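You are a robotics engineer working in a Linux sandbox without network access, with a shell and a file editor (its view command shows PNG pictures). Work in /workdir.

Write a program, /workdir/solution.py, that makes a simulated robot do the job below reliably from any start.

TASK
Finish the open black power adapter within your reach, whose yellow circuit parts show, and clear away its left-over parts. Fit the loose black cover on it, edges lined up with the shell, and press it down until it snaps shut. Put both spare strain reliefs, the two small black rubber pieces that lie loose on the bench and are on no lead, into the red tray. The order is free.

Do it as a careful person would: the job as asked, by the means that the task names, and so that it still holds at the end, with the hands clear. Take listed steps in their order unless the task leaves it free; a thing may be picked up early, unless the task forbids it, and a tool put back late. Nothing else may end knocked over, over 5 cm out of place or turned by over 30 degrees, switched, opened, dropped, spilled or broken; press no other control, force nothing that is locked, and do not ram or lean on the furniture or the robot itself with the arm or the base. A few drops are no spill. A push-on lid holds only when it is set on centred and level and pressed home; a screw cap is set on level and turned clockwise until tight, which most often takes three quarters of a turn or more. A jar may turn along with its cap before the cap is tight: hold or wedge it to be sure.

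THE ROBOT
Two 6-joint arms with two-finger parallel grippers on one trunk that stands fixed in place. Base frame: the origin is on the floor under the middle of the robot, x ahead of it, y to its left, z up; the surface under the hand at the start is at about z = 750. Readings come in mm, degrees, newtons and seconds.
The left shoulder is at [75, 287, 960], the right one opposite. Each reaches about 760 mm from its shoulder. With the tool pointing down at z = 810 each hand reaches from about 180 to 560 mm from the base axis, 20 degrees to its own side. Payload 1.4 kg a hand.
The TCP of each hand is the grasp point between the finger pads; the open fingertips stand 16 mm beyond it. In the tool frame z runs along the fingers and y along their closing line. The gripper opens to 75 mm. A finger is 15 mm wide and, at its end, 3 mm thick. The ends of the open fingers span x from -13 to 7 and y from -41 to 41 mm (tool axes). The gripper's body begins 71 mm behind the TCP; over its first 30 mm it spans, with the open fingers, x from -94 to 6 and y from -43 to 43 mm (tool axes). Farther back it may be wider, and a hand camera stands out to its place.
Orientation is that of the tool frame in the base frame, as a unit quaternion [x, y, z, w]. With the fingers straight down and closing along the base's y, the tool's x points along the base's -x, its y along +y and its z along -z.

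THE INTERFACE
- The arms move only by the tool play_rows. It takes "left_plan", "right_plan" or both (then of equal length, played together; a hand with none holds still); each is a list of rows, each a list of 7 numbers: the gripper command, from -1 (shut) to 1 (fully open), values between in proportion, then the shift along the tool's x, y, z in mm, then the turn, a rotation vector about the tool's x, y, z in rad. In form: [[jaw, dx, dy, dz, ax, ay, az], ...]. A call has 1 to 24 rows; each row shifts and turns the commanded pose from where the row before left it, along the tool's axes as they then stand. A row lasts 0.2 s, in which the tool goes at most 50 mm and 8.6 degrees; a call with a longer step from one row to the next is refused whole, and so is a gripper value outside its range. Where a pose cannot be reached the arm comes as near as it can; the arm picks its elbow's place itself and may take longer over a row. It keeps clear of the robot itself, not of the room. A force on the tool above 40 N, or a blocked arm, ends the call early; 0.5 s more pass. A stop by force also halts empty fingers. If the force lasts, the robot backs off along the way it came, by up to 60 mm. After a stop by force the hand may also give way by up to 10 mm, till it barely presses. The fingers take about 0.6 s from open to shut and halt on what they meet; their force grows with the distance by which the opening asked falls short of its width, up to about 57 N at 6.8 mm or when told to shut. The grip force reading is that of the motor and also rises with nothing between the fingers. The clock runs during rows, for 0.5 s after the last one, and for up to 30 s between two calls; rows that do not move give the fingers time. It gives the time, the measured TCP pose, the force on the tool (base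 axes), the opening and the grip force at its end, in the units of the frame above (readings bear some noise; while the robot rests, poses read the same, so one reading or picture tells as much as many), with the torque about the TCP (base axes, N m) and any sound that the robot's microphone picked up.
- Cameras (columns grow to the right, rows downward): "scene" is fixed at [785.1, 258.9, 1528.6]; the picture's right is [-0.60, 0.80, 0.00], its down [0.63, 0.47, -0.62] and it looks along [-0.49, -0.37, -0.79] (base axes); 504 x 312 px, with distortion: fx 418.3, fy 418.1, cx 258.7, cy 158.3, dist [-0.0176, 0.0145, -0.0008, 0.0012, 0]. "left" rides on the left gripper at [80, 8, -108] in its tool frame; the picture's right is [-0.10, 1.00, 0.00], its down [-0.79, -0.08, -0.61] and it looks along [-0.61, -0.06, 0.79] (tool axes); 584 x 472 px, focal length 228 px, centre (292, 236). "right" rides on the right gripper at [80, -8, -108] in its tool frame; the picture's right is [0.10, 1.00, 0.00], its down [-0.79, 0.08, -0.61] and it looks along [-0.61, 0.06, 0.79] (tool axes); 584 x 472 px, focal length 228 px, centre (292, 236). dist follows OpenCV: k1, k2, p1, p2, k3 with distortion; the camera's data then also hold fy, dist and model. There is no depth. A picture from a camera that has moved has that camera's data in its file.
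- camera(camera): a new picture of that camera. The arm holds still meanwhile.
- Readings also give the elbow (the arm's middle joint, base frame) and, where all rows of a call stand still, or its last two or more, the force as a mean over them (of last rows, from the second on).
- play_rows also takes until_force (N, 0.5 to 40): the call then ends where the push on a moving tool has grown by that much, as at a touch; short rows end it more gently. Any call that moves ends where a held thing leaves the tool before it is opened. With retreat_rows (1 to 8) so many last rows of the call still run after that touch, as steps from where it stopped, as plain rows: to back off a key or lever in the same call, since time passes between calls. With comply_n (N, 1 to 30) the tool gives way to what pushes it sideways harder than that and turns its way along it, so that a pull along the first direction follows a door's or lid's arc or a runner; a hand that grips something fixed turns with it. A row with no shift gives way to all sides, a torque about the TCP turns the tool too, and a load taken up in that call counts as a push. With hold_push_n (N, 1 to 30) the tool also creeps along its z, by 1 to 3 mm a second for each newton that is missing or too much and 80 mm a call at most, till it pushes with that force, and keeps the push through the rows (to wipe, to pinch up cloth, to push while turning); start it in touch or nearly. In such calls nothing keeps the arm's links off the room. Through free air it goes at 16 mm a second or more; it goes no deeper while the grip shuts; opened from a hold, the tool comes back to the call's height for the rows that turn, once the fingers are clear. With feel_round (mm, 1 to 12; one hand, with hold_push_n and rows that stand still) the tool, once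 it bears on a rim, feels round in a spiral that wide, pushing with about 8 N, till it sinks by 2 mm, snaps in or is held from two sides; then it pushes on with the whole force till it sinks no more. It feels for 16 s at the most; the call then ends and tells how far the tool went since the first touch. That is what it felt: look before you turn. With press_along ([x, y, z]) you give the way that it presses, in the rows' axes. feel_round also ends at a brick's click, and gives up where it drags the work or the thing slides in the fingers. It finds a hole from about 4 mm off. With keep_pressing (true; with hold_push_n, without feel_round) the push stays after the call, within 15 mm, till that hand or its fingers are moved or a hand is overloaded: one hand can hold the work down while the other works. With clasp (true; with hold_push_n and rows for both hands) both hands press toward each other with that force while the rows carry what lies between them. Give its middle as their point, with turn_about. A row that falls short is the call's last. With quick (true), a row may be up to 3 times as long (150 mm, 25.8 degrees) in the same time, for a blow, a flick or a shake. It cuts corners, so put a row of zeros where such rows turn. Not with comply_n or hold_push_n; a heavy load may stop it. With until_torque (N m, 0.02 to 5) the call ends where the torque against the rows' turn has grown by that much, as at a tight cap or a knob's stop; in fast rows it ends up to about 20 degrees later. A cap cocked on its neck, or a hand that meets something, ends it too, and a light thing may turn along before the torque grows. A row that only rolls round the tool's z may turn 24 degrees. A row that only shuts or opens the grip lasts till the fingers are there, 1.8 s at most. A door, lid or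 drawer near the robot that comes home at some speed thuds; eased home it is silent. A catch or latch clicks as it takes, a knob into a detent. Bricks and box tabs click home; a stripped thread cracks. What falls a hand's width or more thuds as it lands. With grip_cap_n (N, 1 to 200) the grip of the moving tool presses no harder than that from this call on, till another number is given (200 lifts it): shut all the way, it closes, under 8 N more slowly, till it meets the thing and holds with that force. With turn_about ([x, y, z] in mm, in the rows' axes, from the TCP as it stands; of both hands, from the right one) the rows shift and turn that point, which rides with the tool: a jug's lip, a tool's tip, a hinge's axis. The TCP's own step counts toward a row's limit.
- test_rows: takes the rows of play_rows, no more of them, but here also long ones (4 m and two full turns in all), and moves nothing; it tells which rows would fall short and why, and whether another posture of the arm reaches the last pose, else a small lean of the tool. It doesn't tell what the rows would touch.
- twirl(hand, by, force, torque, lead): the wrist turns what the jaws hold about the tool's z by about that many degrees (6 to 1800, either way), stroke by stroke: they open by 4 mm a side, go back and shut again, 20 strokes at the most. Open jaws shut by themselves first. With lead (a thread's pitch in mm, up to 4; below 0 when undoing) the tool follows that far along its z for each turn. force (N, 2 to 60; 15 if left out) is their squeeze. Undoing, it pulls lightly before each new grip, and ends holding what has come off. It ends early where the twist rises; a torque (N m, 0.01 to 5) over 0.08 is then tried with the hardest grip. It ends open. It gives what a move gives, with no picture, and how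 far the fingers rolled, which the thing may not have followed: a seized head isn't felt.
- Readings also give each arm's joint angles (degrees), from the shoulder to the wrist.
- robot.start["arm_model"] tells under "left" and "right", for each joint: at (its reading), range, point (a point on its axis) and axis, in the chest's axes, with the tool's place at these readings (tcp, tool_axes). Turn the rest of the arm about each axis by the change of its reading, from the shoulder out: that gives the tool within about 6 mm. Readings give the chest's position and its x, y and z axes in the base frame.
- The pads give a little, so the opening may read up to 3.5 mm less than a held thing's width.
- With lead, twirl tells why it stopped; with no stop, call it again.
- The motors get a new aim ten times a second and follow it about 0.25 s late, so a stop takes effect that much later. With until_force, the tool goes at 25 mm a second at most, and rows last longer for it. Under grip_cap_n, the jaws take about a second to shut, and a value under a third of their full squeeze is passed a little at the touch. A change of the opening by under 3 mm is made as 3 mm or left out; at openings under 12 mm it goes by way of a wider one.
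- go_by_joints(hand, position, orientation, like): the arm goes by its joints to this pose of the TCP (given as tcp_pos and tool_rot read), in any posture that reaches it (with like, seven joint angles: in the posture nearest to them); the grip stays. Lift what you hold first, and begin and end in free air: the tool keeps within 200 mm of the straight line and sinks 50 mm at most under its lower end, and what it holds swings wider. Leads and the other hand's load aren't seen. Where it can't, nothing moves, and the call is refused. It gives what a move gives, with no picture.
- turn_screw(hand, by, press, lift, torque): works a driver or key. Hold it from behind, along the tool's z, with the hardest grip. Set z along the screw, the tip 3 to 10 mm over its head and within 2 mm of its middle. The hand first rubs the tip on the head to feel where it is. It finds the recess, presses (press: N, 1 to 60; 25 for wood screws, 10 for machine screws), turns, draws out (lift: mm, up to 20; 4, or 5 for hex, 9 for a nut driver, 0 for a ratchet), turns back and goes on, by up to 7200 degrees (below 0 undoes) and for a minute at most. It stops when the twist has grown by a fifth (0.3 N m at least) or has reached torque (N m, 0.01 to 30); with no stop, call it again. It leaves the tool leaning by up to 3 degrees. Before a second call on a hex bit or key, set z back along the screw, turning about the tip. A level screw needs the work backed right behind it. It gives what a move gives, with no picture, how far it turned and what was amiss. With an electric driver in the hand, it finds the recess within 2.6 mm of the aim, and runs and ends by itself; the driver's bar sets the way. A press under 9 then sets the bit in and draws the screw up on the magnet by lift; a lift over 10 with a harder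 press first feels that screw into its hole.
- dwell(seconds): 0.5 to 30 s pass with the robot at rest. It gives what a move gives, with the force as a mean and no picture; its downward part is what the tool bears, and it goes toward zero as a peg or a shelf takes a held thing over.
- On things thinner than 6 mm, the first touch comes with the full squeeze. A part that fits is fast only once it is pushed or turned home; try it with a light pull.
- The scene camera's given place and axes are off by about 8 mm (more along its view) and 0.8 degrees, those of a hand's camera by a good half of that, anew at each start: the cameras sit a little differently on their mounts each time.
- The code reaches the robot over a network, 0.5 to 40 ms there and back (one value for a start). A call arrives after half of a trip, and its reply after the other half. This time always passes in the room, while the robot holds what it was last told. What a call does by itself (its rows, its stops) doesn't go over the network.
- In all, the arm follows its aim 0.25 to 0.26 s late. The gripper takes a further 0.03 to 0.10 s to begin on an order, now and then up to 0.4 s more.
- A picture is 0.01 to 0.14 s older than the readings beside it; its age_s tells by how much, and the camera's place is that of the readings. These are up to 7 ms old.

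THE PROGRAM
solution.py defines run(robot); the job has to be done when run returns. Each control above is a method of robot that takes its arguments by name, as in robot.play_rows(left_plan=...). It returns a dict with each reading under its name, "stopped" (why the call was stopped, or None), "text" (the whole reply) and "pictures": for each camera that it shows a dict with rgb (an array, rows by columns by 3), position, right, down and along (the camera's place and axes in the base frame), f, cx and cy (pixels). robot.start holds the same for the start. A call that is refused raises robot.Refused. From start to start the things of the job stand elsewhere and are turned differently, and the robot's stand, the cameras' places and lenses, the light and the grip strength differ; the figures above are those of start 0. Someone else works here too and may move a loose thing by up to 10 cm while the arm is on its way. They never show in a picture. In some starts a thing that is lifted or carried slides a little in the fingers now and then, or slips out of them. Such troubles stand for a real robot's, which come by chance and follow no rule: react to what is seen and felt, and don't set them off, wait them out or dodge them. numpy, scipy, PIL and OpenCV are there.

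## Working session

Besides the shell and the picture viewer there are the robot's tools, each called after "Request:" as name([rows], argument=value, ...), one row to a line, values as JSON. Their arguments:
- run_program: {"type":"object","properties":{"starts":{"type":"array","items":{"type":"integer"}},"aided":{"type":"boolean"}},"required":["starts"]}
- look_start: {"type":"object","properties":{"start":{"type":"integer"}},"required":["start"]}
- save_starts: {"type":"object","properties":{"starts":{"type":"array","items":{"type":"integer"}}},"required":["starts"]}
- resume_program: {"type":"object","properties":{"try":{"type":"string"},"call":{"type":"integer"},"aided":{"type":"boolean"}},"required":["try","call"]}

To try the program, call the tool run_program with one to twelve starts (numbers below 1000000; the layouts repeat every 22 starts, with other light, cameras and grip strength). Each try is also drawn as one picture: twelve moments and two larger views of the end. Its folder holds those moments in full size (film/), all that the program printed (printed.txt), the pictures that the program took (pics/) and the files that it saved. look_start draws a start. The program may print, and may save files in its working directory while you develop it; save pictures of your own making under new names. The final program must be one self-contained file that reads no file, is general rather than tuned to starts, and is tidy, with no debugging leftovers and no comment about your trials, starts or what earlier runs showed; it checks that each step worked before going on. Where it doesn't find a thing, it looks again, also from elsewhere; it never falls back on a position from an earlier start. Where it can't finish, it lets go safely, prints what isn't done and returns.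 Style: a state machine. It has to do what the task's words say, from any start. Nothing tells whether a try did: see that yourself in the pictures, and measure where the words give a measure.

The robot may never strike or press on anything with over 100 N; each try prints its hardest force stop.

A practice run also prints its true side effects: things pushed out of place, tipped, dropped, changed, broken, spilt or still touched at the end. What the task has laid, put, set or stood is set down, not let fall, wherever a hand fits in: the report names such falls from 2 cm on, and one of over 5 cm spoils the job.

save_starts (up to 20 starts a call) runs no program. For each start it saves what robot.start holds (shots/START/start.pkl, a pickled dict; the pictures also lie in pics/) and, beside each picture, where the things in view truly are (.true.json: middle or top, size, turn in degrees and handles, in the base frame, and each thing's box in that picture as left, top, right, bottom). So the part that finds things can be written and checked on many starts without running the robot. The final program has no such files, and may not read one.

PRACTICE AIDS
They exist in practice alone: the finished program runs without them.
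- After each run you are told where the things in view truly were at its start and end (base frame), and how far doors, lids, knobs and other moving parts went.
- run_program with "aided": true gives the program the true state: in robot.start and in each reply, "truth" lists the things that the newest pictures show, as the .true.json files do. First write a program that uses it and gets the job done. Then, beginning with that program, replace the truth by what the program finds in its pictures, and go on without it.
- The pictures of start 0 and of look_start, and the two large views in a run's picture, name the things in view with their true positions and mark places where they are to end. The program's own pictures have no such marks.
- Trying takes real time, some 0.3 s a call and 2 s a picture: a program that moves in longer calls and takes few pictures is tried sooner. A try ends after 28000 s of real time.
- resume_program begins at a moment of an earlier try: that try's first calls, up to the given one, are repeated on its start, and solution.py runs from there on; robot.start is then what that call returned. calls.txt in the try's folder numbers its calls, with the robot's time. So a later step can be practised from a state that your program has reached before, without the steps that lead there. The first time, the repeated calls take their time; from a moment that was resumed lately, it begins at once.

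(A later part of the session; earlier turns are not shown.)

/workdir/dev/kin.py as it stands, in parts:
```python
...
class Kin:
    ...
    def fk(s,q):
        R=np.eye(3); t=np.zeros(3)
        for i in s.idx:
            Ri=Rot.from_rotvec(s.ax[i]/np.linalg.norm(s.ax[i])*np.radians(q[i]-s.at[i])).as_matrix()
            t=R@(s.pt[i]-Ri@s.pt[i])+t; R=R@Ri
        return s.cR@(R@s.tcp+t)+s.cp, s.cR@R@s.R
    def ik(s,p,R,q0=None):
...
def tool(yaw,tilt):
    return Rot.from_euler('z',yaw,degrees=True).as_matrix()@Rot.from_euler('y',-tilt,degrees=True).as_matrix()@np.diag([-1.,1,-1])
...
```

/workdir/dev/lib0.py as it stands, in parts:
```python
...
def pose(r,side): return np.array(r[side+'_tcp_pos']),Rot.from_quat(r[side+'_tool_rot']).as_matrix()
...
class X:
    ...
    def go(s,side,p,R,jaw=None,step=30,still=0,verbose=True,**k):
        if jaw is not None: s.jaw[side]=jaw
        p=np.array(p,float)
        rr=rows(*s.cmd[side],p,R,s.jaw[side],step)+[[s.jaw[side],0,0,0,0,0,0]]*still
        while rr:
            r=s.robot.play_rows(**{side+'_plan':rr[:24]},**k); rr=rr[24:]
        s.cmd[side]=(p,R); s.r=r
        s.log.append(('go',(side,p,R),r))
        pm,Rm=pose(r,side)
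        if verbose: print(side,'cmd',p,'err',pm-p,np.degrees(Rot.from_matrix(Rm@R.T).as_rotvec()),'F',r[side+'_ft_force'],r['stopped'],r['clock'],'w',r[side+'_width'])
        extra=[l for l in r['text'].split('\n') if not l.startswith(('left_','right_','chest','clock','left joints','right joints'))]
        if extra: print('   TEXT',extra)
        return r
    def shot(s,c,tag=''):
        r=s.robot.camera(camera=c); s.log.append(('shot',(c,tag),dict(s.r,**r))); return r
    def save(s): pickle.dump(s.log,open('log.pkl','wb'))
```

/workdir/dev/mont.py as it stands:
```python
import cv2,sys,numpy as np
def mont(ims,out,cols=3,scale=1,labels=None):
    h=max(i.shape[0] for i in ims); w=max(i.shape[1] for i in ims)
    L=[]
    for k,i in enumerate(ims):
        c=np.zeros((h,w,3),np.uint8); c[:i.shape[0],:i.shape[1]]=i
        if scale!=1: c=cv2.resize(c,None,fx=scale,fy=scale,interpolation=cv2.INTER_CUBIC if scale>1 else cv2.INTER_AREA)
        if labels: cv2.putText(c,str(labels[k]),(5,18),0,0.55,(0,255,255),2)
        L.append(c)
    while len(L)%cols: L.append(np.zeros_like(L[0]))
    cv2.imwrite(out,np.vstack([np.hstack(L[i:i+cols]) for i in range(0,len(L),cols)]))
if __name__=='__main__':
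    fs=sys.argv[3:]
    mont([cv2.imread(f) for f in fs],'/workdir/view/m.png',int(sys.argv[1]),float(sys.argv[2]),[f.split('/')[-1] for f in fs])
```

Request:
run_program(starts=[1,2], aided=true)

```text
start 1: the program ran to its end; ended at 119 s after 137 calls; force stops 0; side effects: none; picture: runs/004_start1/film.png
truly, at the start (base frame, mm): closed power adapter middle [524.0, -22.0, 772.0], turned -133.0 degrees; spare strain relief middle [417.0, -7.0, 754.0], turned -98.0 degrees; red reject tray middle [634.0, -153.0, 775.0], turned 42.0 degrees; spare strain relief middle [453.0, -84.0, 760.0], turned 22.0 degrees; white rag middle [256.0, -166.0, 762.0], its own corners [[341.0, -146.0, 760.0], [287.0, -172.0, 753.0], [226.0, -262.0, 758.0], [174.0, -76.0, 742.0]], 49% lying open; output lead middle [455.0, 64.0, 756.0]; strain relief middle [471.0, 6.0, 773.0], turned -133.0 degrees; coiled lead middle [506.0, 144.0, 755.0], turned 47.0 degrees; plug lead middle [531.0, 190.0, 752.0]; white rag middle [401.0, -399.0, 764.0], its own corners [[482.0, -363.0, 755.0], [422.0, -388.0, 751.0], [301.0, -458.0, 753.0], [400.0, -277.0, 751.0]], 40% lying open; adapter cover middle [594.0, 43.0, 765.0], turned -135.0 degrees; barrel plug middle [583.0, 224.0, 755.0], turned -135.0 degrees
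truly, at the end (base frame, mm): closed power adapter middle [524.0, -22.0, 772.0], turned -133.0 degrees; spare strain relief middle [417.0, -7.0, 754.0], turned -98.0 degrees; red reject tray middle [634.0, -153.0, 775.0], turned 42.0 degrees; spare strain relief middle [453.0, -84.0, 760.0], turned 22.0 degrees; strain relief middle [471.0, 6.0, 773.0], turned -133.0 degrees; output lead middle [455.0, 64.0, 756.0]; white rag middle [256.0, -166.0, 762.0], its own corners [[341.0, -146.0, 760.0], [287.0, -172.0, 753.0], [226.0, -262.0, 758.0], [174.0, -76.0, 742.0]], 49% lying open; coiled lead middle [506.0, 144.0, 755.0], turned 47.0 degrees; adapter cover middle [594.0, 43.0, 765.0], turned -135.0 degrees; plug lead middle [531.0, 190.0, 752.0]; barrel plug middle [583.0, 224.0, 755.0], turned -135.0 degrees; white rag middle [401.0, -399.0, 764.0], its own corners [[482.0, -363.0, 755.0], [422.0, -388.0, 751.0], [301.0, -458.0, 753.0], [400.0, -277.0, 751.0]], 40% lying open; desk fan middle [484.0, 613.0, 879.0], turned 130.0 degrees
short': 'row 1 (row 1: joint 4 at its end (1 is at the shoulder); short by 228.0 mm and 0.0 degrees; no clear posture reaches the last pose from here)', 'truth': [{'name': 'closed power adapter', 'centre': [524.0, -22.0, 772.0], 'size': [58.0, 104.0, 32.0], 'yaw': -133.0, 'tilt': 0, 'foot_top_z': [756.0, 788.0]}, {'name': 'spare strain relief', 'centre': [417.0, -7.0, 754.0], 'size': [10.0, 21.0, 10.0], 'yaw': -98.0, 'tilt': 9, 'foot_top_z': [748.0, 761.0]}, {'name': 'red reject tray', 'centre': [634.0, -153.0, 775.0], 'size': [200.0, 150.0, 50.0], 'yaw': 42.0, 'tilt': 0, 'foot_top_z': [750.0, 800.0]}, {'name': 'spare strain relief', 'centre': [453.0, -84.0, 760.0], 'size': [10.0, 21.0, 10.0], 'yaw': 22.0, 'tilt': 9, 'foot_top_z':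 [754.0, 767.0]}, {'name': 'strain relief', 'centre': [471.0, 6.0, 773.0], 'size': [10.0, 21.0, 10.0], 'yaw': -133.0, 'tilt': 0, 'foot_top_z': [769.0, 778.0]}, {'name': 'output lead', 'centre': [455.0, 64.0, 756.0], 'corners': [[463.0, 13.0, 773.0], [481.0, 117.0, 754.0], [481.0, 117.0, 754.0], [453.0, 24.0, 764.0]], 'top_z': 774.0}, {'name': 'white rag', 'centre': [256.0, -166.0, 762.0], 'corners': [[287.0, -229.0, 764.0], [333.0, -113.0, 764.0], [174.0, -76.0, 742.0], [181.0, -231.0, 757.0]], 'top_z': 795.0, 'own_corners': [[341.0, -146.0, 760.0], [287.0, -172.0, 753.0], [226.0, -262.0, 758.0], [174.0, -76.0, 742.0]], 'lies_open': 0.49}, {'name': 'coiled lead', 'centre': [506.0, 144.0, 755.0], 'size': [76.0, 21.0, 10.0], 'yaw': 47.0, 'tilt': 0, 'foot_top_z': [750.0, 760.0]}, {'name': 'adapter cover', 'centre': [594.0, 43.0, 765.0], 'size': [58.0, 104.0, 19.0], 'yaw': -135.0, 'tilt': 0, 'foot_top_z': [756.0, 775.0]}, {'name': 'plug lead', 'centre': [531.0, 190.0, 752.0], 'corners': [[505.0, 153.0, 754.0], [567.0, 221.0, 755.0], [567.0, 221.0, 755.0], [504.0, 157.0, 753.0]], 'top_z': 755.0}, {'name': 'barrel plug', 'centre': [583.0, 224.0, 755.0], 'size': [10.0, 28.0, 24.0], 'yaw': -135.0, 'tilt': 90, 'foot_top_z': [750.0, 760.0]}, {'name': 'white rag', 'centre': [401.0, -399.0, 764.0], 'corners': [[399.0, -483.0, 755.0], [482.0, -363.0, 755.0], [400.0, -277.0, 751.0], [291.0, -436.0, 756.0]], 'top_z': 794.0, 'own_corners': [[482.0, -363.0, 755.0], [422.0, -388.0, 751.0], [301.0, -458.0, 753.0], [400.0, -277.0, 751.0]], 'lies_open': 0.4}, {'name': 'desk fan', 'centre': [484.0, 613.0, 879.0], 'size': [214.0, 201.0, 319.0], 'yaw': 130.0, 'tilt': 0, 'foot_top_z': [720.0, 1039.0], 'handles': [[495.0, 622.0, 831.0]]}], 'pictures': {}}

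start 2: the program ran to its end; ended at 120 s after 137 calls; force stops 0; side effects: none; picture: runs/004_start2/film.png
truly, at the start (base frame, mm): closed power adapter middle [489.0, 14.0, 772.0], turned -133.0 degrees; spare strain relief middle [350.0, 16.0, 754.0], turned -160.0 degrees; red reject tray middle [666.0, -82.0, 775.0], turned -133.0 degrees; spare strain relief middle [465.0, -124.0, 760.0], turned -41.0 degrees; white rag middle [220.0, -131.0, 762.0], its own corners [[306.0, -111.0, 760.0], [252.0, -137.0, 753.0], [191.0, -226.0, 758.0], [138.0, -41.0, 742.0]], 49% lying open; strain relief middle [435.0, 41.0, 773.0], turned -133.0 degrees; output lead middle [420.0, 99.0, 756.0]; coiled lead middle [471.0, 180.0, 755.0], turned 47.0 degrees; plug lead middle [496.0, 226.0, 752.0]; adapter cover middle [559.0, 78.0, 765.0], turned -135.0 degrees; white rag middle [366.0, -364.0, 764.0], its own corners [[446.0, -328.0, 755.0], [387.0, -353.0, 751.0], [265.0, -423.0, 753.0], [365.0, -242.0, 751.0]], 40% lying open; barrel plug middle [547.0, 260.0, 755.0], turned -135.0 degrees
truly, at the end (base frame, mm): closed power adapter middle [489.0, 14.0, 772.0], turned -133.0 degrees; spare strain relief middle [350.0, 16.0, 754.0], turned -160.0 degrees; red reject tray middle [666.0, -82.0, 775.0], turned -133.0 degrees; spare strain relief middle [465.0, -124.0, 760.0], turned -41.0 degrees; strain relief middle [435.0, 41.0, 773.0], turned -133.0 degrees; output lead middle [420.0, 99.0, 756.0]; white rag middle [220.0, -131.0, 762.0], its own corners [[306.0, -111.0, 760.0], [252.0, -137.0, 753.0], [191.0, -226.0, 758.0], [138.0, -41.0, 742.0]], 49% lying open; adapter cover middle [559.0, 78.0, 765.0], turned -135.0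 degrees; coiled lead middle [471.0, 180.0, 755.0], turned 47.0 degrees; plug lead middle [496.0, 226.0, 752.0]; barrel plug middle [547.0, 260.0, 755.0], turned -135.0 degrees; white rag middle [366.0, -364.0, 764.0], its own corners [[446.0, -328.0, 755.0], [387.0, -353.0, 751.0], [265.0, -423.0, 753.0], [365.0, -242.0, 751.0]], 40% lying open; aluminium profile middle [707.0, -240.0, 770.0], turned -133.0 degrees
 'right hand would fall short': 'row 1 (row 1: joint 4 at its end (1 is at the shoulder); short by 230.0 mm and 0.0 degrees; no clear posture reaches the last pose from here)', 'truth': [{'name': 'closed power adapter', 'centre': [489.0, 14.0, 772.0], 'size': [58.0, 104.0, 32.0], 'yaw': -133.0, 'tilt': 0, 'foot_top_z': [756.0, 788.0]}, {'name': 'spare strain relief', 'centre': [350.0, 16.0, 754.0], 'size': [10.0, 21.0, 10.0], 'yaw': -160.0, 'tilt': 9, 'foot_top_z': [748.0, 761.0]}, {'name': 'red reject tray', 'centre': [666.0, -82.0, 775.0], 'size': [200.0, 150.0, 50.0], 'yaw': -133.0, 'tilt': 0, 'foot_top_z': [750.0, 800.0]}, {'name': 'spare strain relief', 'centre': [465.0, -124.0, 760.0], 'size': [10.0, 21.0, 10.0], 'yaw': -41.0, 'tilt': 9, 'foot_top_z': [754.0, 767.0]}, {'name': 'strain relief', 'centre': [435.0, 41.0, 773.0], 'size': [10.0, 21.0, 10.0], 'yaw': -133.0, 'tilt': 0, 'foot_top_z': [769.0, 778.0]}, {'name': 'output lead', 'centre': [420.0, 99.0, 756.0], 'corners': [[428.0, 48.0, 773.0], [446.0, 153.0, 754.0], [446.0, 153.0, 754.0], [417.0, 59.0, 764.0]], 'top_z': 774.0}, {'name': 'white rag', 'centre': [220.0, -131.0, 762.0], 'corners': [[252.0, -194.0, 764.0], [297.0, -78.0, 764.0], [138.0, -41.0, 742.0], [146.0, -196.0, 757.0]], 'top_z': 795.0, 'own_corners': [[306.0, -111.0, 760.0], [252.0, -137.0, 753.0], [191.0, -226.0, 758.0], [138.0, -41.0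, 742.0]], 'lies_open': 0.49}, {'name': 'adapter cover', 'centre': [559.0, 78.0, 765.0], 'size': [58.0, 104.0, 19.0], 'yaw': -135.0, 'tilt': 0, 'foot_top_z': [756.0, 775.0]}, {'name': 'coiled lead', 'centre': [471.0, 180.0, 755.0], 'size': [76.0, 21.0, 10.0], 'yaw': 47.0, 'tilt': 0, 'foot_top_z': [750.0, 760.0]}, {'name': 'plug lead', 'centre': [496.0, 226.0, 752.0], 'corners': [[469.0, 188.0, 754.0], [532.0, 257.0, 755.0], [532.0, 257.0, 755.0], [468.0, 193.0, 753.0]], 'top_z': 755.0}, {'name': 'barrel plug', 'centre': [547.0, 260.0, 755.0], 'size': [10.0, 28.0, 24.0], 'yaw': -135.0, 'tilt': 90, 'foot_top_z': [750.0, 760.0]}, {'name': 'white rag', 'centre': [366.0, -364.0, 764.0], 'corners': [[363.0, -448.0, 755.0], [446.0, -328.0, 755.0], [365.0, -242.0, 751.0], [255.0, -400.0, 756.0]], 'top_z': 794.0, 'own_corners': [[446.0, -328.0, 755.0], [387.0, -353.0, 751.0], [265.0, -423.0, 753.0], [365.0, -242.0, 751.0]], 'lies_open': 0.4}, {'name': 'aluminium profile', 'centre': [707.0, -240.0, 770.0], 'size': [1680.0, 40.0, 40.0], 'yaw': -133.0, 'tilt': 0, 'foot_top_z': [750.0, 790.0]}], 'pictures': {}}
```

```bash
ls /workdir/runs
```

```text
003_start0
004_start1
004_start2
```

```bash
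cd /workdir/dev; head -8 ../runs/004_start1/printed.txt | cut -c1-250; cat > an1.py <<'EOF'
from lib0 import *
import sys
np.set_printoptions(precision=2,suppress=True,linewidth=200)
L=pickle.load(open(sys.argv[1],'rb'))
K={h:Kin(L[0][2],h) for h in ('left','right')}
prev={}
D={'left':[],'right':[]}
for i,(t,a,r) in enumerate(L[1:]):
    side,p,R=a; k=K[side]
    q=np.array(r[side+'_joint angles']); pm,Rm=pose(r,side)
    pf,Rf=k.fk(q)
    qm,_=k.ik(pm,Rm,q)
    qc,e=k.ik(p,R,q)
    if side in prev:
        D[side].append(np.r_[(qc-qm)[k.idx],(qm-prev[side])[k.idx]])
    prev[side]=qm
    if i<38 and len(sys.argv)>2: print(side,'err',pm-p,'fk',np.round(pf-pm,1),'qc-q',(qc-qm)[k.idx],'F',r[side+'_ft_force'])
import matplotlib; matplotlib.use('Agg'); import matplotlib.pyplot as plt
fig,ax=plt.subplots(2,6,figsize=(18,6))
for a,h in zip(ax,D):
    d=np.array(D[h])
    for j in range(6): a[j].plot(d[:,6+j],d[:,j],'.'); a[j].set_xlim(-4,4); a[j].grid()
plt.tight_layout(); plt.savefig('../view/p.png',dpi=80)
EOF
python3 an1.py ../runs/004_start1/log.pkl v
```

```text
right cmd [ 300. -250.  990.] err [ 0.5  1.3 -1. ] [ 0.   0.3 -0.2] F [0.9, 1.1, 0.0] None 1.2 w 74.9
left cmd [520.  20. 910.] err [-4.1 -0.9  2.7] [0.2 0.1 0. ] F [-9.0, 3.3, -1.9] None 3.5 w 74.9
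left cmd [520.  20. 860.] err [-0.2 -2.3  6.8] [-0.2 -0.8  0.1] F [5.0, -3.9, 2.1] None 4.5 w 74.9
left cmd [520.  20. 860.] err [-0.4 -1.8  6.4] [-0.2 -0.8  0.2] F [1.1, -1.3, 2.0] None 5.8 w 74.9
left cmd [520.  20. 860.] err [-0.5 -1.7  6.2] [-0.3 -0.6  0.2] F [0.8, -0.8, 1.8] None 8.5 w 74.9
left cmd [300. 250. 950.] err [ 0.9  0.  -2. ] [-0.2  0.3 -0.6] F [1.4, -0.5, 1.2] None 82.2 w 74.9
right cmd [400. -30. 880.] err [-0.4 -0.9  2.3] [ 0.3  0.2 -0.9] F [-8.9, -7.7, -2.3] None 84.5 w 74.9
   TEXT ['right hand out of reach, approached as far as the arm can: row 3 (row 3: joint 4 at its end (1 is at the shoulder); short by 14.0 mm and 1.0 degrees)']
right err [ 0.5  1.3 -1. ] fk [0.4 0.1 0.6] qc-q [-0.17 -0.45  0.19 -0.08  0.06 -0.4 ] F [0.9, 1.1, 0.0]
left err [-4.1 -0.9  2.7] fk [-0.4 -0.   0.1] qc-q [-0.37  0.76 -0.66 -0.22 -0.27 -0.28] F [-9.0, 3.3, -1.9]
left err [-0.2 -2.3  6.8] fk [ 0.  -0.1  0.5] qc-q [-0.32  0.87 -0.22  0.17 -0.39 -0.28] F [5.0, -3.9, 2.1]
left err [-0.4 -1.8  6.4] fk [-0.2 -0.3  0.3] qc-q [-0.28  0.97 -0.5   0.35 -0.4  -0.35] F [1.1, -1.3, 2.0]
left err [-0.5 -1.7  6.2] fk [-0.1 -0.4  0.5] qc-q [-0.23  0.9  -0.39  0.22 -0.24 -0.33] F [0.8, -0.8, 1.8]
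left err [-0.5 -1.6  4.2] fk [0.4 0.3 0.5] qc-q [-0.22  0.81 -0.69  0.62 -0.24 -0.33] F [-1.3, 1.3, 1.3]
left err [-1.  -1.1  2.1] fk [0.2 0.2 0.4] qc-q [-0.24  0.74 -0.99  0.84 -0.35 -0.34] F [-3.8, 2.6, -0.3]
left err [-1.4 -0.9  0.6] fk [0.1 0.3 0.4] qc-q [-0.23  0.55 -0.94  0.73 -0.29 -0.23] F [-5.5, 2.0, -1.1]
left err [-1.  -1.4  0.8] fk [0.4 0.4 0.5] qc-q [-0.26  0.41 -0.64  0.57 -0.3  -0.25] F [-4.5, 2.2, -1.1]
left err [-2.3  0.2 -3. ] fk [-0.3 -0.1  0.4] qc-q [-0.19  0.26 -1.1   0.69 -0.32 -0.19] F [-5.3, 2.1, -0.7]
left err [-1.  -0.4 -2.4] fk [0.3 0.6 0.4] qc-q [-0.18  0.16 -0.85  0.78 -0.38 -0.3 ] F [-10.0, 3.8, -2.5]
left err [-1.2 -0.3 -3.4] fk [-0.2 -0.2  0.6] qc-q [-0.14  0.08 -0.9   0.8  -0.21 -0.18] F [-2.7, 1.6, -3.1]
left err [-0.9 -0.4  0.3] fk [-0.3 -0.2  0.2] qc-q [-0.13  0.14 -0.16 -0.   -0.2  -0.18] F [2.4, -2.4, 1.0]
left err [ 0.3 -0.9  3.9] fk [0.3 0.4 0.2] qc-q [-0.13  0.32  0.23 -0.2  -0.26 -0.25] F [2.4, -1.6, 0.9]
left err [-0.6 -0.6  3.4] fk [0.2 0.6 0.3] qc-q [-0.15  0.44 -0.07 -0.13 -0.25 -0.26] F [2.0, -1.6, 1.7]
left err [-0.2 -0.8  5. ] fk [0.1 0.6 0.3] qc-q [-0.15  0.62 -0.07 -0.1  -0.27 -0.17] F [2.0, -1.6, 1.8]
left err [-0.3 -0.5  5.5] fk [-0.   0.5  0.5] qc-q [-0.14  0.82 -0.35  0.08 -0.28 -0.15] F [1.4, -1.6, 0.9]
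left err [ 0.1 -1.   6.5] fk [ 0.3 -0.6  1.1] qc-q [-0.16  0.73  0.04 -0.22 -0.29 -0.18] F [-2.8, 1.1, 2.7]
left err [ 1.  -1.3  7.1] fk [0.2 0.4 0.5] qc-q [-0.15  0.79 -0.    0.03 -0.33 -0.23] F [-0.3, -0.9, 1.5]
left err [ 0.7 -1.3  7.8] fk [0.5 0.4 0.6] qc-q [-0.17  0.91 -0.05 -0.03 -0.34 -0.25] F [-0.3, 0.0, 2.2]
left err [-2.4  0.7 -3.1] fk [0.3 0.3 0.5] qc-q [-0.14  0.31 -1.2   0.75 -0.3  -0.15] F [-1.8, 1.4, -2.8]
left err [-2.51 -1.11 -1.5 ] fk [0.3 0.1 0.2] qc-q [-0.34  0.41 -1.09  0.77 -0.43 -0.34] F [-4.0, 1.6, -0.8]
left err [-0.73 -0.73  1.4 ] fk [ 0.3  0.3 -0.1] qc-q [-0.17  0.47 -0.6   0.48 -0.26 -0.18] F [-4.0, 1.6, -0.5]
left err [-0.24 -1.14  3.2 ] fk [-0.1  0.4 -0. ] qc-q [-0.19  0.63 -0.55  0.5  -0.33 -0.31] F [-5.6, 3.8, -0.6]
left err [-0.16 -1.46  3.6 ] fk [-0.8 -0.3 -0.3] qc-q [-0.18  0.74 -0.7   0.7  -0.21 -0.3 ] F [-7.3, 3.0, -1.6]
left err [0.02 0.02 2.8 ] fk [ 0.3  0.2 -0. ] qc-q [-0.06  0.69 -0.74  0.61 -0.23 -0.09] F [-7.4, 3.0, -0.2]
left err [-0.31 -0.91  2.9 ] fk [-0.2 -0.   0.5] qc-q [-0.13  0.82 -1.02  0.93 -0.18 -0.26] F [-6.2, 4.0, -1.5]
left err [-0.34 -0.34  3.4 ] fk [0.1 0.  0.7] qc-q [-0.08  0.93 -1.1   0.9  -0.14 -0.21] F [-11.1, 4.3, -0.5]
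left err [1.79 0.79 4.4 ] fk [-0.1  0.   0.1] qc-q [ 0.11  0.58 -0.24  0.32 -0.14  0.09] F [0.3, 0.8, 0.3]
left err [1.62 2.52 1.4 ] fk [0.5 0.3 0.5] qc-q [ 0.33  0.23 -0.15  0.11  0.12  0.24] F [2.2, 0.1, 1.6]
left err [ 0.04  1.44 -0.9 ] fk [ 0.1  0.2 -0.3] qc-q [ 0.19  0.11 -0.41  0.26  0.24  0.29] F [4.1, -1.3, 1.0]
left err [ 0.47  2.17 -2.7 ] fk [0.4 0.2 0. ] qc-q [ 0.29 -0.21 -0.19  0.13  0.32  0.4 ] F [3.5, -2.0, -0.4]
left err [ 0.1  2.3 -5.1] fk [-0.  -0.1  0.7] qc-q [ 0.3  -0.58  0.04 -0.07  0.36  0.37] F [6.0, -2.1, 0.3]
left err [-0.77  2.63 -6.9 ] fk [0.5 0.3 0.4] qc-q [ 0.3  -0.79  0.09 -0.27  0.41  0.34] F [5.6, -2.5, -0.5]
left err [-0.64  2.66 -7.7 ] fk [-0.3  0.1  0.4] qc-q [ 0.31 -0.85  0.02 -0.13  0.42  0.34] F [6.0, -3.8, 0.0]
left err [-0.42  2.28 -7.4 ] fk [-0.3 -0.  -0. ] qc-q [ 0.29 -0.93  0.22 -0.25  0.41  0.32] F [7.5, -4.1, -1.4]
left err [-5.2 -0.4 -7.6] fk [0.3 0.2 0.3] qc-q [-0.34 -0.25 -1.03  0.34 -0.12 -0.17] F [-1.6, 0.1, -0.9]
left err [-2.21 -0.69 -2.2 ] fk [-0.5 -0.2  0.3] qc-q [-0.2   0.29 -1.02  0.75 -0.08 -0.12] F [-4.8, 3.0, -0.3]Traceback (most recent call last):
  File "/workdir/dev/an1.py", line 18, in <module>
    import matplotlib; matplotlib.use('Agg'); import matplotlib.pyplot as plt
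    ^^^^^^^^^^^^^^^^^
ModuleNotFoundError: No module named 'matplotlib'
```

```bash
cd /workdir/dev; cat > plot.py <<'EOF'
import cv2,numpy as np
COL=[(200,60,0),(0,0,220),(0,150,0),(160,0,160),(0,140,200),(90,90,90)]
def panel(series,w=300,h=240,xl=None,yl=None,title='',line=False):
    im=np.full((h,w,3),255,np.uint8)
    X=np.concatenate([np.asarray(s[0],float) for s in series]); Y=np.concatenate([np.asarray(s[1],float) for s in series])
    xl=xl or (X.min(),X.max()+1e-9); yl=yl or (Y.min(),Y.max()+1e-9)
    fx=lambda x:int(30+(w-40)*(x-xl[0])/(xl[1]-xl[0])); fy=lambda y:int(h-20-(h-40)*(y-yl[0])/(yl[1]-yl[0]))
    cv2.line(im,(fx(0),0),(fx(0),h),(200,200,200)); cv2.line(im,(0,fy(0)),(w,fy(0)),(200,200,200))
    for k,(x,y) in enumerate(series):
        P=[(fx(a),fy(b)) for a,b in zip(x,y)]
        for p in P: cv2.circle(im,p,2,COL[k%6],-1)
        if line:
            for a,b in zip(P,P[1:]): cv2.line(im,a,b,COL[k%6],1)
    cv2.putText(im,f'{title} x[{xl[0]:.1f},{xl[1]:.1f}] y[{yl[0]:.2f},{yl[1]:.2f}]',(2,12),0,0.4,(0,0,0),1)
    cv2.rectangle(im,(0,0),(w-1,h-1),(0,0,0))
    return im
EOF
cat > an1.py <<'EOF'
from lib0 import *
from plot import *
from mont import mont
import sys
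P=[]
for f in sys.argv[1:]:
  L=pickle.load(open(f,'rb'))
  K={h:Kin(L[0][2],h) for h in ('left','right')}
  prev={}
  D=[]
  for i,(t,a,r) in enumerate(L[1:]):
    side,p,R=a; k=K[side]
    if side!='left': continue
    q=np.array(r[side+'_joint angles']); pm,Rm=pose(r,side)
    qm,_=k.ik(pm,Rm,q)
    qc,e=k.ik(p,R,q)
    if side in prev:
        D.append(np.r_[(qc-qm)[k.idx],(qm-prev[side])[k.idx],qc[k.idx],qm[k.idx]])
    prev[side]=qm
  d=np.array(D)[:-1]
  P+=[panel([(d[:52,6+j],d[:52,j]),(d[52:,6+j],d[52:,j])],xl=(-4,4),yl=(-1.5,1.5),title=f'j{j}') for j in range(6)]
  P+=[panel([(np.arange(52),d[:52,12+j]-d[0,12+j]),(np.arange(52),d[:52,18+j]-d[0,12+j])],line=True) for j in range(6)]
mont(P,'../view/p.png',6)
EOF
python3 an1.py ../runs/004_start1/log.pkl ../runs/004_start2/log.pkl
```

```text
(no output)
```

View /workdir/view/p.png

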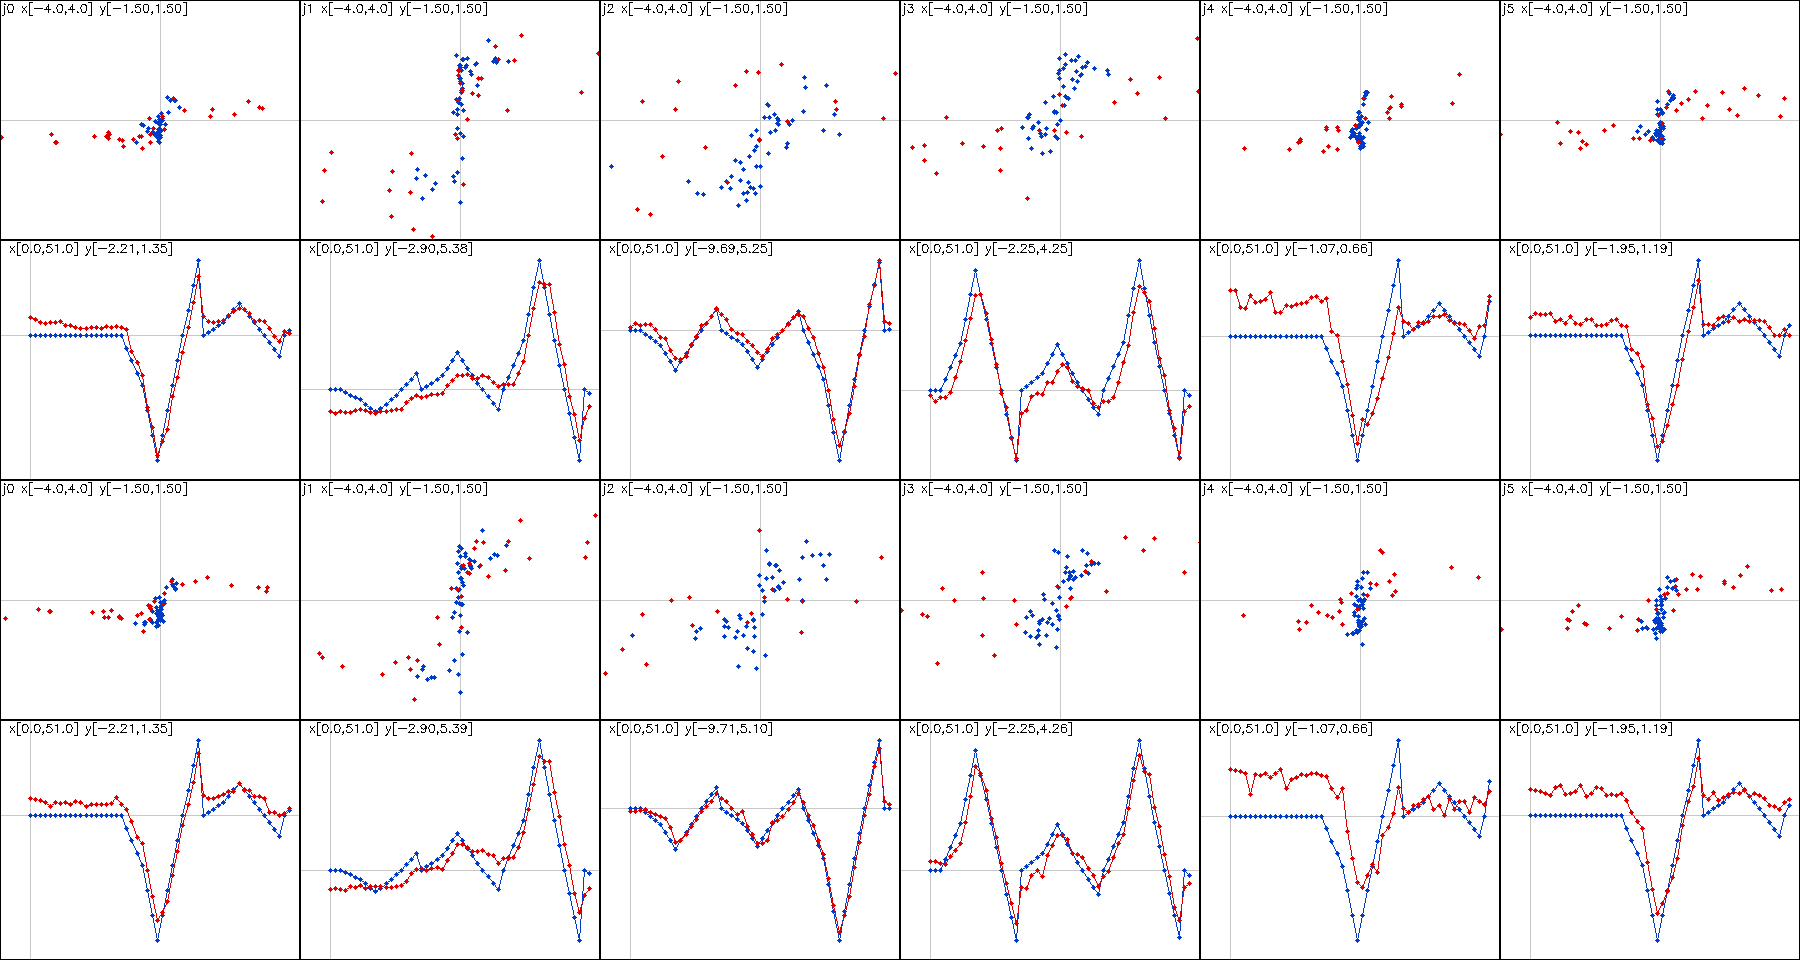

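```bash
cd /workdir; cat > solution.py <<'EOF'
import sys; sys.path.insert(0,'/workdir/dev')
from lib0 import *
def run(robot):
    x=X(robot)
    T={t['name']:t for t in robot.start['truth']}
    cov=np.array(T['adapter cover']['centre']); ad=np.array(T['closed power adapter']['centre'])
    rel=[np.array(t['centre']) for t in robot.start['truth'] if t['name']=='spare strain relief']
    u=np.array([.707,.707,0]); v=np.array([.707,-.707,0]); z=np.array([0,0,1.])
    def view(side,p,R,tag,jaw=None):
        q,e=x.kin[side].ik(np.array(p,float),R)
        if e>0.5 or q[3]<22: print('skip',tag); return
        x.go(side,p,R,verbose=False,jaw=jaw); x.shot(side,tag)
    x.go('right',[280,-300,990],tool(0,0),verbose=False)
    view('left',ad-90*v+40*u+190*z,tool(-45,0),'over')
    view('left',ad-110*v+40*u+120*z,tool(-45,0),'over')
    view('left',ad-110*v+40*u+70*z,tool(-45,0),'cal',jaw=1)
    view('left',ad-110*v+40*u+70*z,tool(-45,0),'cal',jaw=0)
    view('left',ad-110*v+40*u+70*z,tool(-45,0),'cal',jaw=-1)
    view('left',ad-60*v+40*u+90*z,tool(-45,10),'mid',jaw=1)
    view('left',ad-40*v+40*u+90*z,tool(-20,20),'mid',jaw=1)
    view('left',cov+120*z,tool(-45,35),'cov')
    view('left',cov+60*z,tool(-45,35),'cov')
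    view('left',cov+60*z,tool(-45,25),'cov')
    view('left',cov+100*z-10*v,tool(-45,35),'cov')
    view('left',ad+100*z,tool(-45,35),'ad')
    view('left',ad+60*z,tool(-45,35),'ad')
    view('left',ad+60*z-20*u,tool(-45,25),'ad')
    view('left',ad+100*z-60*u-30*v,tool(-45,20),'ad')
    x.go('left',[280,300,990],tool(0,0),verbose=False)
    view('right',ad-140*u-20*v+200*z,tool(0,0),'over')
    view('right',ad-110*u-20*v+150*z,tool(45,0),'over')
    view('right',ad-60*u-60*v+150*z,tool(45,10),'over')
    view('right',ad-80*u-60*v+150*z,tool(-45,0),'over')
    for p in rel:
        for yaw,h in ((30,100),(30,60),(-30,60),(80,60)):
            view('right',np.r_[p[:2],760+h],tool(yaw,0),'rel')
        x.go('right',np.r_[p[:2],900],tool(30,10),verbose=False)
    tr=np.array(T['red reject tray']['centre'])
    view('right',tr+[-60,-20,130],tool(20,20),'tray')
    view('right',tr+[-40,-20,80],tool(20,25),'tray')
    x.save()
EOF
```

```text
(no output)
```

Request:
run_program(starts=[4,9,12,19], aided=true)

```text
start 4: the program ran to its end; ended at 50 s after 54 calls; force stops 0; side effects: none; picture: runs/005_start4/film.png
truly, at the start (base frame, mm): closed power adapter middle [453.0, 49.0, 772.0], turned -133.0 degrees; spare strain relief middle [330.0, 165.0, 754.0], turned 59.0 degrees; red reject tray middle [560.0, -93.0, 775.0], turned -128.0 degrees; spare strain relief middle [371.0, 11.0, 760.0], turned -83.0 degrees; white rag middle [185.0, -96.0, 762.0], its own corners [[270.0, -76.0, 760.0], [216.0, -102.0, 753.0], [156.0, -191.0, 758.0], [103.0, -5.0, 742.0]], 49% lying open; output lead middle [384.0, 134.0, 756.0]; strain relief middle [400.0, 77.0, 773.0], turned -133.0 degrees; coiled lead middle [436.0, 215.0, 755.0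], turned 47.0 degrees; plug lead middle [460.0, 261.0, 752.0]; adapter cover middle [523.0, 113.0, 765.0], turned -135.0 degrees; white rag middle [330.0, -329.0, 764.0], its own corners [[411.0, -293.0, 755.0], [351.0, -317.0, 751.0], [230.0, -387.0, 753.0], [329.0, -207.0, 751.0]], 40% lying open; barrel plug middle [512.0, 295.0, 755.0], turned -135.0 degrees
truly, at the end (base frame, mm): closed power adapter middle [453.0, 49.0, 772.0], turned -133.0 degrees; spare strain relief middle [330.0, 165.0, 754.0], turned 59.0 degrees; red reject tray middle [560.0, -93.0, 775.0], turned -128.0 degrees; spare strain relief middle [371.0, 11.0, 760.0], turned -83.0 degrees; white rag middle [330.0, -329.0, 764.0], its own corners [[411.0, -293.0, 755.0], [351.0, -317.0, 751.0], [230.0, -387.0, 753.0], [329.0, -207.0, 751.0]], 40% lying open; white rag middle [185.0, -96.0, 762.0], its own corners [[270.0, -76.0, 760.0], [216.0, -102.0, 753.0], [156.0, -191.0, 758.0], [103.0, -5.0, 742.0]], 49% lying open; coiled lead middle [436.0, 215.0, 755.0], turned 47.0 degrees; plug lead middle [460.0, 261.0, 752.0]; output lead middle [384.0, 134.0, 756.0]; output wire middle [411.0, 59.0, 773.0]; strain relief middle [400.0, 77.0, 773.0], turned -133.0 degrees; barrel plug middle [512.0, 295.0, 755.0], turned -135.0 degrees; aluminium profile middle [672.0, -205.0, 770.0], turned -133.0 degrees; adapter cover middle [523.0, 113.0, 765.0], turned -135.0 degrees; desk fan middle [413.0, 684.0, 879.0], turned 130.0 degrees
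skip rel
skip rel
skip rel
skip rel
   TEXT ['right hand out of reach, approached as far as the arm can: row 8 (row 8: joint 4 at its end (1 is at the shoulder); short by 10.0 mm and 5.0 degrees)']

start 9: the program ran to its end; ended at 37 s after 30 calls; force stops 0; side effects: none; picture: runs/005_start9/film.png
truly, at the start (base frame, mm): closed power adapter middle [559.0, 14.0, 772.0], turned -133.0 degrees; spare strain relief middle [440.0, -4.0, 754.0], turned -170.0 degrees; red reject tray middle [579.0, -204.0, 775.0], turned -130.0 degrees; spare strain relief middle [475.0, -38.0, 760.0], turned -170.0 degrees; white rag middle [291.0, -131.0, 762.0], its own corners [[376.0, -111.0, 760.0], [322.0, -137.0, 753.0], [262.0, -226.0, 758.0], [209.0, -41.0, 742.0]], 49% lying open; strain relief middle [506.0, 41.0, 773.0], turned -133.0 degrees; white rag middle [436.0, -364.0, 764.0], its own corners [[517.0, -328.0, 755.0], [457.0, -353.0, 751.0], [336.0, -423.0, 753.0], [435.0, -242.0, 751.0]], 40% lying open; output lead middle [490.0, 99.0, 756.0]; coiled lead middle [542.0, 180.0, 755.0], turned 47.0 degrees; plug lead middle [566.0, 226.0, 752.0]; adapter cover middle [629.0, 78.0, 765.0], turned -135.0 degrees
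truly, at the end (base frame, mm): closed power adapter middle [559.0, 14.0, 772.0], turned -133.0 degrees; spare strain relief middle [440.0, -4.0, 754.0], turned -170.0 degrees; red reject tray middle [579.0, -204.0, 775.0], turned -130.0 degrees; spare strain relief middle [475.0, -38.0, 760.0], turned -170.0 degrees; white rag middle [291.0, -131.0, 762.0], its own corners [[376.0, -111.0, 760.0], [322.0, -137.0, 753.0], [262.0, -226.0, 758.0], [209.0, -41.0, 742.0]], 49% lying open; white rag middle [436.0, -364.0, 764.0], its own corners [[517.0, -328.0, 755.0], [457.0, -353.0, 751.0], [336.0, -423.0, 753.0], [435.0, -242.0, 751.0]], 40% lying open; output wire middle [517.0, 24.0, 773.0]; strain relief middle [506.0, 41.0, 773.0], turned -133.0 degrees; output lead middle [490.0, 99.0, 756.0]; coiled lead middle [542.0, 180.0, 755.0], turned 47.0 degrees; plug lead middle [566.0, 226.0, 752.0]; adapter cover middle [629.0, 78.0, 765.0], turned -135.0 degrees; barrel plug middle [618.0, 260.0, 755.0], turned -135.0 degrees
skip over
skip over
skip cal
skip cal
skip cal
skip mid
skip cov
skip cov
skip over
skip over
skip over
skip over
skip rel
skip rel
skip rel
skip rel
   TEXT ['right hand out of reach, approached as far as the arm can: row 6 (row 6: joint 4 at its end (1 is at the shoulder); short by 2.0 mm and 3.0 degrees)']

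start 12: the program ran to its end; ended at 61 s after 62 calls; force stops 0; side effects: none; picture: runs/005_start12/film.png
truly, at the start (base frame, mm): closed power adapter middle [453.0, 49.0, 772.0], turned -133.0 degrees; spare strain relief middle [396.0, -25.0, 753.0], turned -25.0 degrees; red reject tray middle [557.0, -112.0, 775.0], turned -128.0 degrees; spare strain relief middle [366.0, 14.0, 760.0], turned 119.0 degrees; white rag middle [185.0, -96.0, 762.0], its own corners [[270.0, -76.0, 760.0], [216.0, -102.0, 753.0], [155.0, -191.0, 758.0], [103.0, -5.0, 742.0]], 49% lying open; strain relief middle [400.0, 77.0, 773.0], turned -133.0 degrees; output lead middle [384.0, 134.0, 756.0]; white rag middle [330.0, -329.0, 764.0], its own corners [[411.0, -293.0, 755.0], [351.0, -317.0, 751.0], [230.0, -387.0, 753.0], [329.0, -207.0, 751.0]], 40% lying open; coiled lead middle [436.0, 215.0, 755.0], turned 47.0 degrees; plug lead middle [460.0, 261.0, 752.0]; adapter cover middle [523.0, 113.0, 765.0], turned -135.0 degrees; barrel plug middle [512.0, 295.0, 755.0], turned -135.0 degrees; aluminium profile middle [672.0, -205.0, 770.0], turned -133.0 degrees
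truly, at the end (base frame, mm): closed power adapter middle [453.0, 49.0, 772.0], turned -133.0 degrees; spare strain relief middle [396.0, -25.0, 753.0], turned -25.0 degrees; red reject tray middle [557.0, -112.0, 775.0], turned -128.0 degrees; spare strain relief middle [366.0, 14.0, 760.0], turned 119.0 degrees; aluminium profile middle [672.0, -205.0, 770.0], turned -133.0 degrees; output wire middle [411.0, 59.0, 773.0]; strain relief middle [400.0, 77.0, 773.0], turned -133.0 degrees; adapter cover middle [523.0, 113.0, 765.0], turned -135.0 degrees; white rag middle [330.0, -329.0, 764.0], its own corners [[411.0, -293.0, 755.0], [351.0, -317.0, 751.0], [230.0, -387.0, 753.0], [329.0, -207.0, 751.0]], 40% lying open; coiled lead middle [436.0, 215.0, 755.0], turned 47.0 degrees; plug lead middle [460.0, 261.0, 752.0]; output lead middle [384.0, 134.0, 756.0]; barrel plug middle [512.0, 295.0, 755.0], turned -135.0 degrees; white rag middle [185.0, -96.0, 762.0], its own corners [[270.0, -76.0, 760.0], [216.0, -102.0, 753.0], [155.0, -191.0, 758.0], [103.0, -5.0, 742.0]], 49% lying open; yellow earth lead middle [923.0, -2.0, 880.0]; pale yellow tray middle [689.0, -279.0, 1255.0], turned -135.0 degrees

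start 19: the program ran to its end; ended at 40 s after 44 calls; force stops 0; side effects: none; picture: runs/005_start19/film.png
truly, at the start (base frame, mm): closed power adapter middle [489.0, 84.0, 772.0], turned -133.0 degrees; spare strain relief middle [398.0, 120.0, 754.0], turned -19.0 degrees; red reject tray middle [564.0, -71.0, 775.0], turned 44.0 degrees; spare strain relief middle [404.0, -96.0, 760.0], turned 32.0 degrees; white rag middle [220.0, -60.0, 762.0], its own corners [[306.0, -40.0, 760.0], [252.0, -66.0, 753.0], [191.0, -156.0, 758.0], [138.0, 30.0, 742.0]], 49% lying open; strain relief middle [435.0, 112.0, 773.0], turned -133.0 degrees; output lead middle [419.0, 170.0, 756.0]; white rag middle [366.0, -293.0, 764.0], its own corners [[446.0, -257.0, 755.0], [387.0, -282.0, 751.0], [265.0, -352.0, 753.0], [365.0, -171.0, 751.0]], 40% lying open; coiled lead middle [471.0, 250.0, 755.0], turned 47.0 degrees; adapter cover middle [559.0, 149.0, 765.0], turned -135.0 degrees; plug lead middle [496.0, 296.0, 752.0]; barrel plug middle [547.0, 330.0, 755.0], turned -135.0 degrees
truly, at the end (base frame, mm): closed power adapter middle [489.0, 84.0, 772.0], turned -133.0 degrees; spare strain relief middle [398.0, 120.0, 754.0], turned -19.0 degrees; red reject tray middle [564.0, -71.0, 775.0], turned 44.0 degrees; spare strain relief middle [404.0, -96.0, 760.0], turned 32.0 degrees; white rag middle [366.0, -293.0, 764.0], its own corners [[446.0, -257.0, 755.0], [387.0, -282.0, 751.0], [265.0, -352.0, 753.0], [365.0, -171.0, 751.0]], 40% lying open; aluminium profile middle [707.0, -170.0, 770.0], turned -133.0 degrees; output wire middle [446.0, 94.0, 773.0]; strain relief middle [435.0, 112.0, 773.0], turned -133.0 degrees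; output lead middle [419.0, 170.0, 756.0]; coiled lead middle [471.0, 250.0, 755.0], turned 47.0 degrees; white rag middle [220.0, -60.0, 762.0], its own corners [[306.0, -40.0, 760.0], [252.0, -66.0, 753.0], [191.0, -156.0, 758.0], [138.0, 30.0, 742.0]], 49% lying open; adapter cover middle [559.0, 149.0, 765.0], turned -135.0 degrees; plug lead middle [496.0, 296.0, 752.0]; barrel plug middle [547.0, 330.0, 755.0], turned -135.0 degrees
skip over
skip over
skip over
skip over
skip over
skip rel
skip rel
skip rel
skip rel
   TEXT ['right hand out of reach, approached as far as the arm can: row 14 (row 14: joint 4 at its end (1 is at the shoulder); short by 21.0 mm and 1.0 degrees)']
```

```bash
ls /workdir/runs
```

```text
003_start0
004_start1
004_start2
005_start12
005_start19
005_start4
005_start9
```

```bash
cd /workdir/dev; cat > show.py <<'EOF'
import pickle,sys,numpy as np
from mont import mont
def shots(f):
    L=pickle.load(open(f,'rb'))
    return [(a[0],a[1],r) for t,a,r in L if t=='shot']
if __name__=='__main__':
    S=shots(sys.argv[1]); idx=eval(sys.argv[2]); idx=[i for i in idx if i<len(S)]
    mont([S[i][2]['pictures'][S[i][0]]['rgb'][:,:,::-1] for i in idx],'../view/m.png',int(sys.argv[3]),float(sys.argv[4]),[f'{i} {S[i][0]} {S[i][1]}' for i in idx])
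    print(len(S))
EOF
python3 show.py ../runs/005_start12/log.pkl "[0,1,4,8,12,14,15,16,17,18,20,21,24,26,27,28]" 4 0.75
```

```text
29
```

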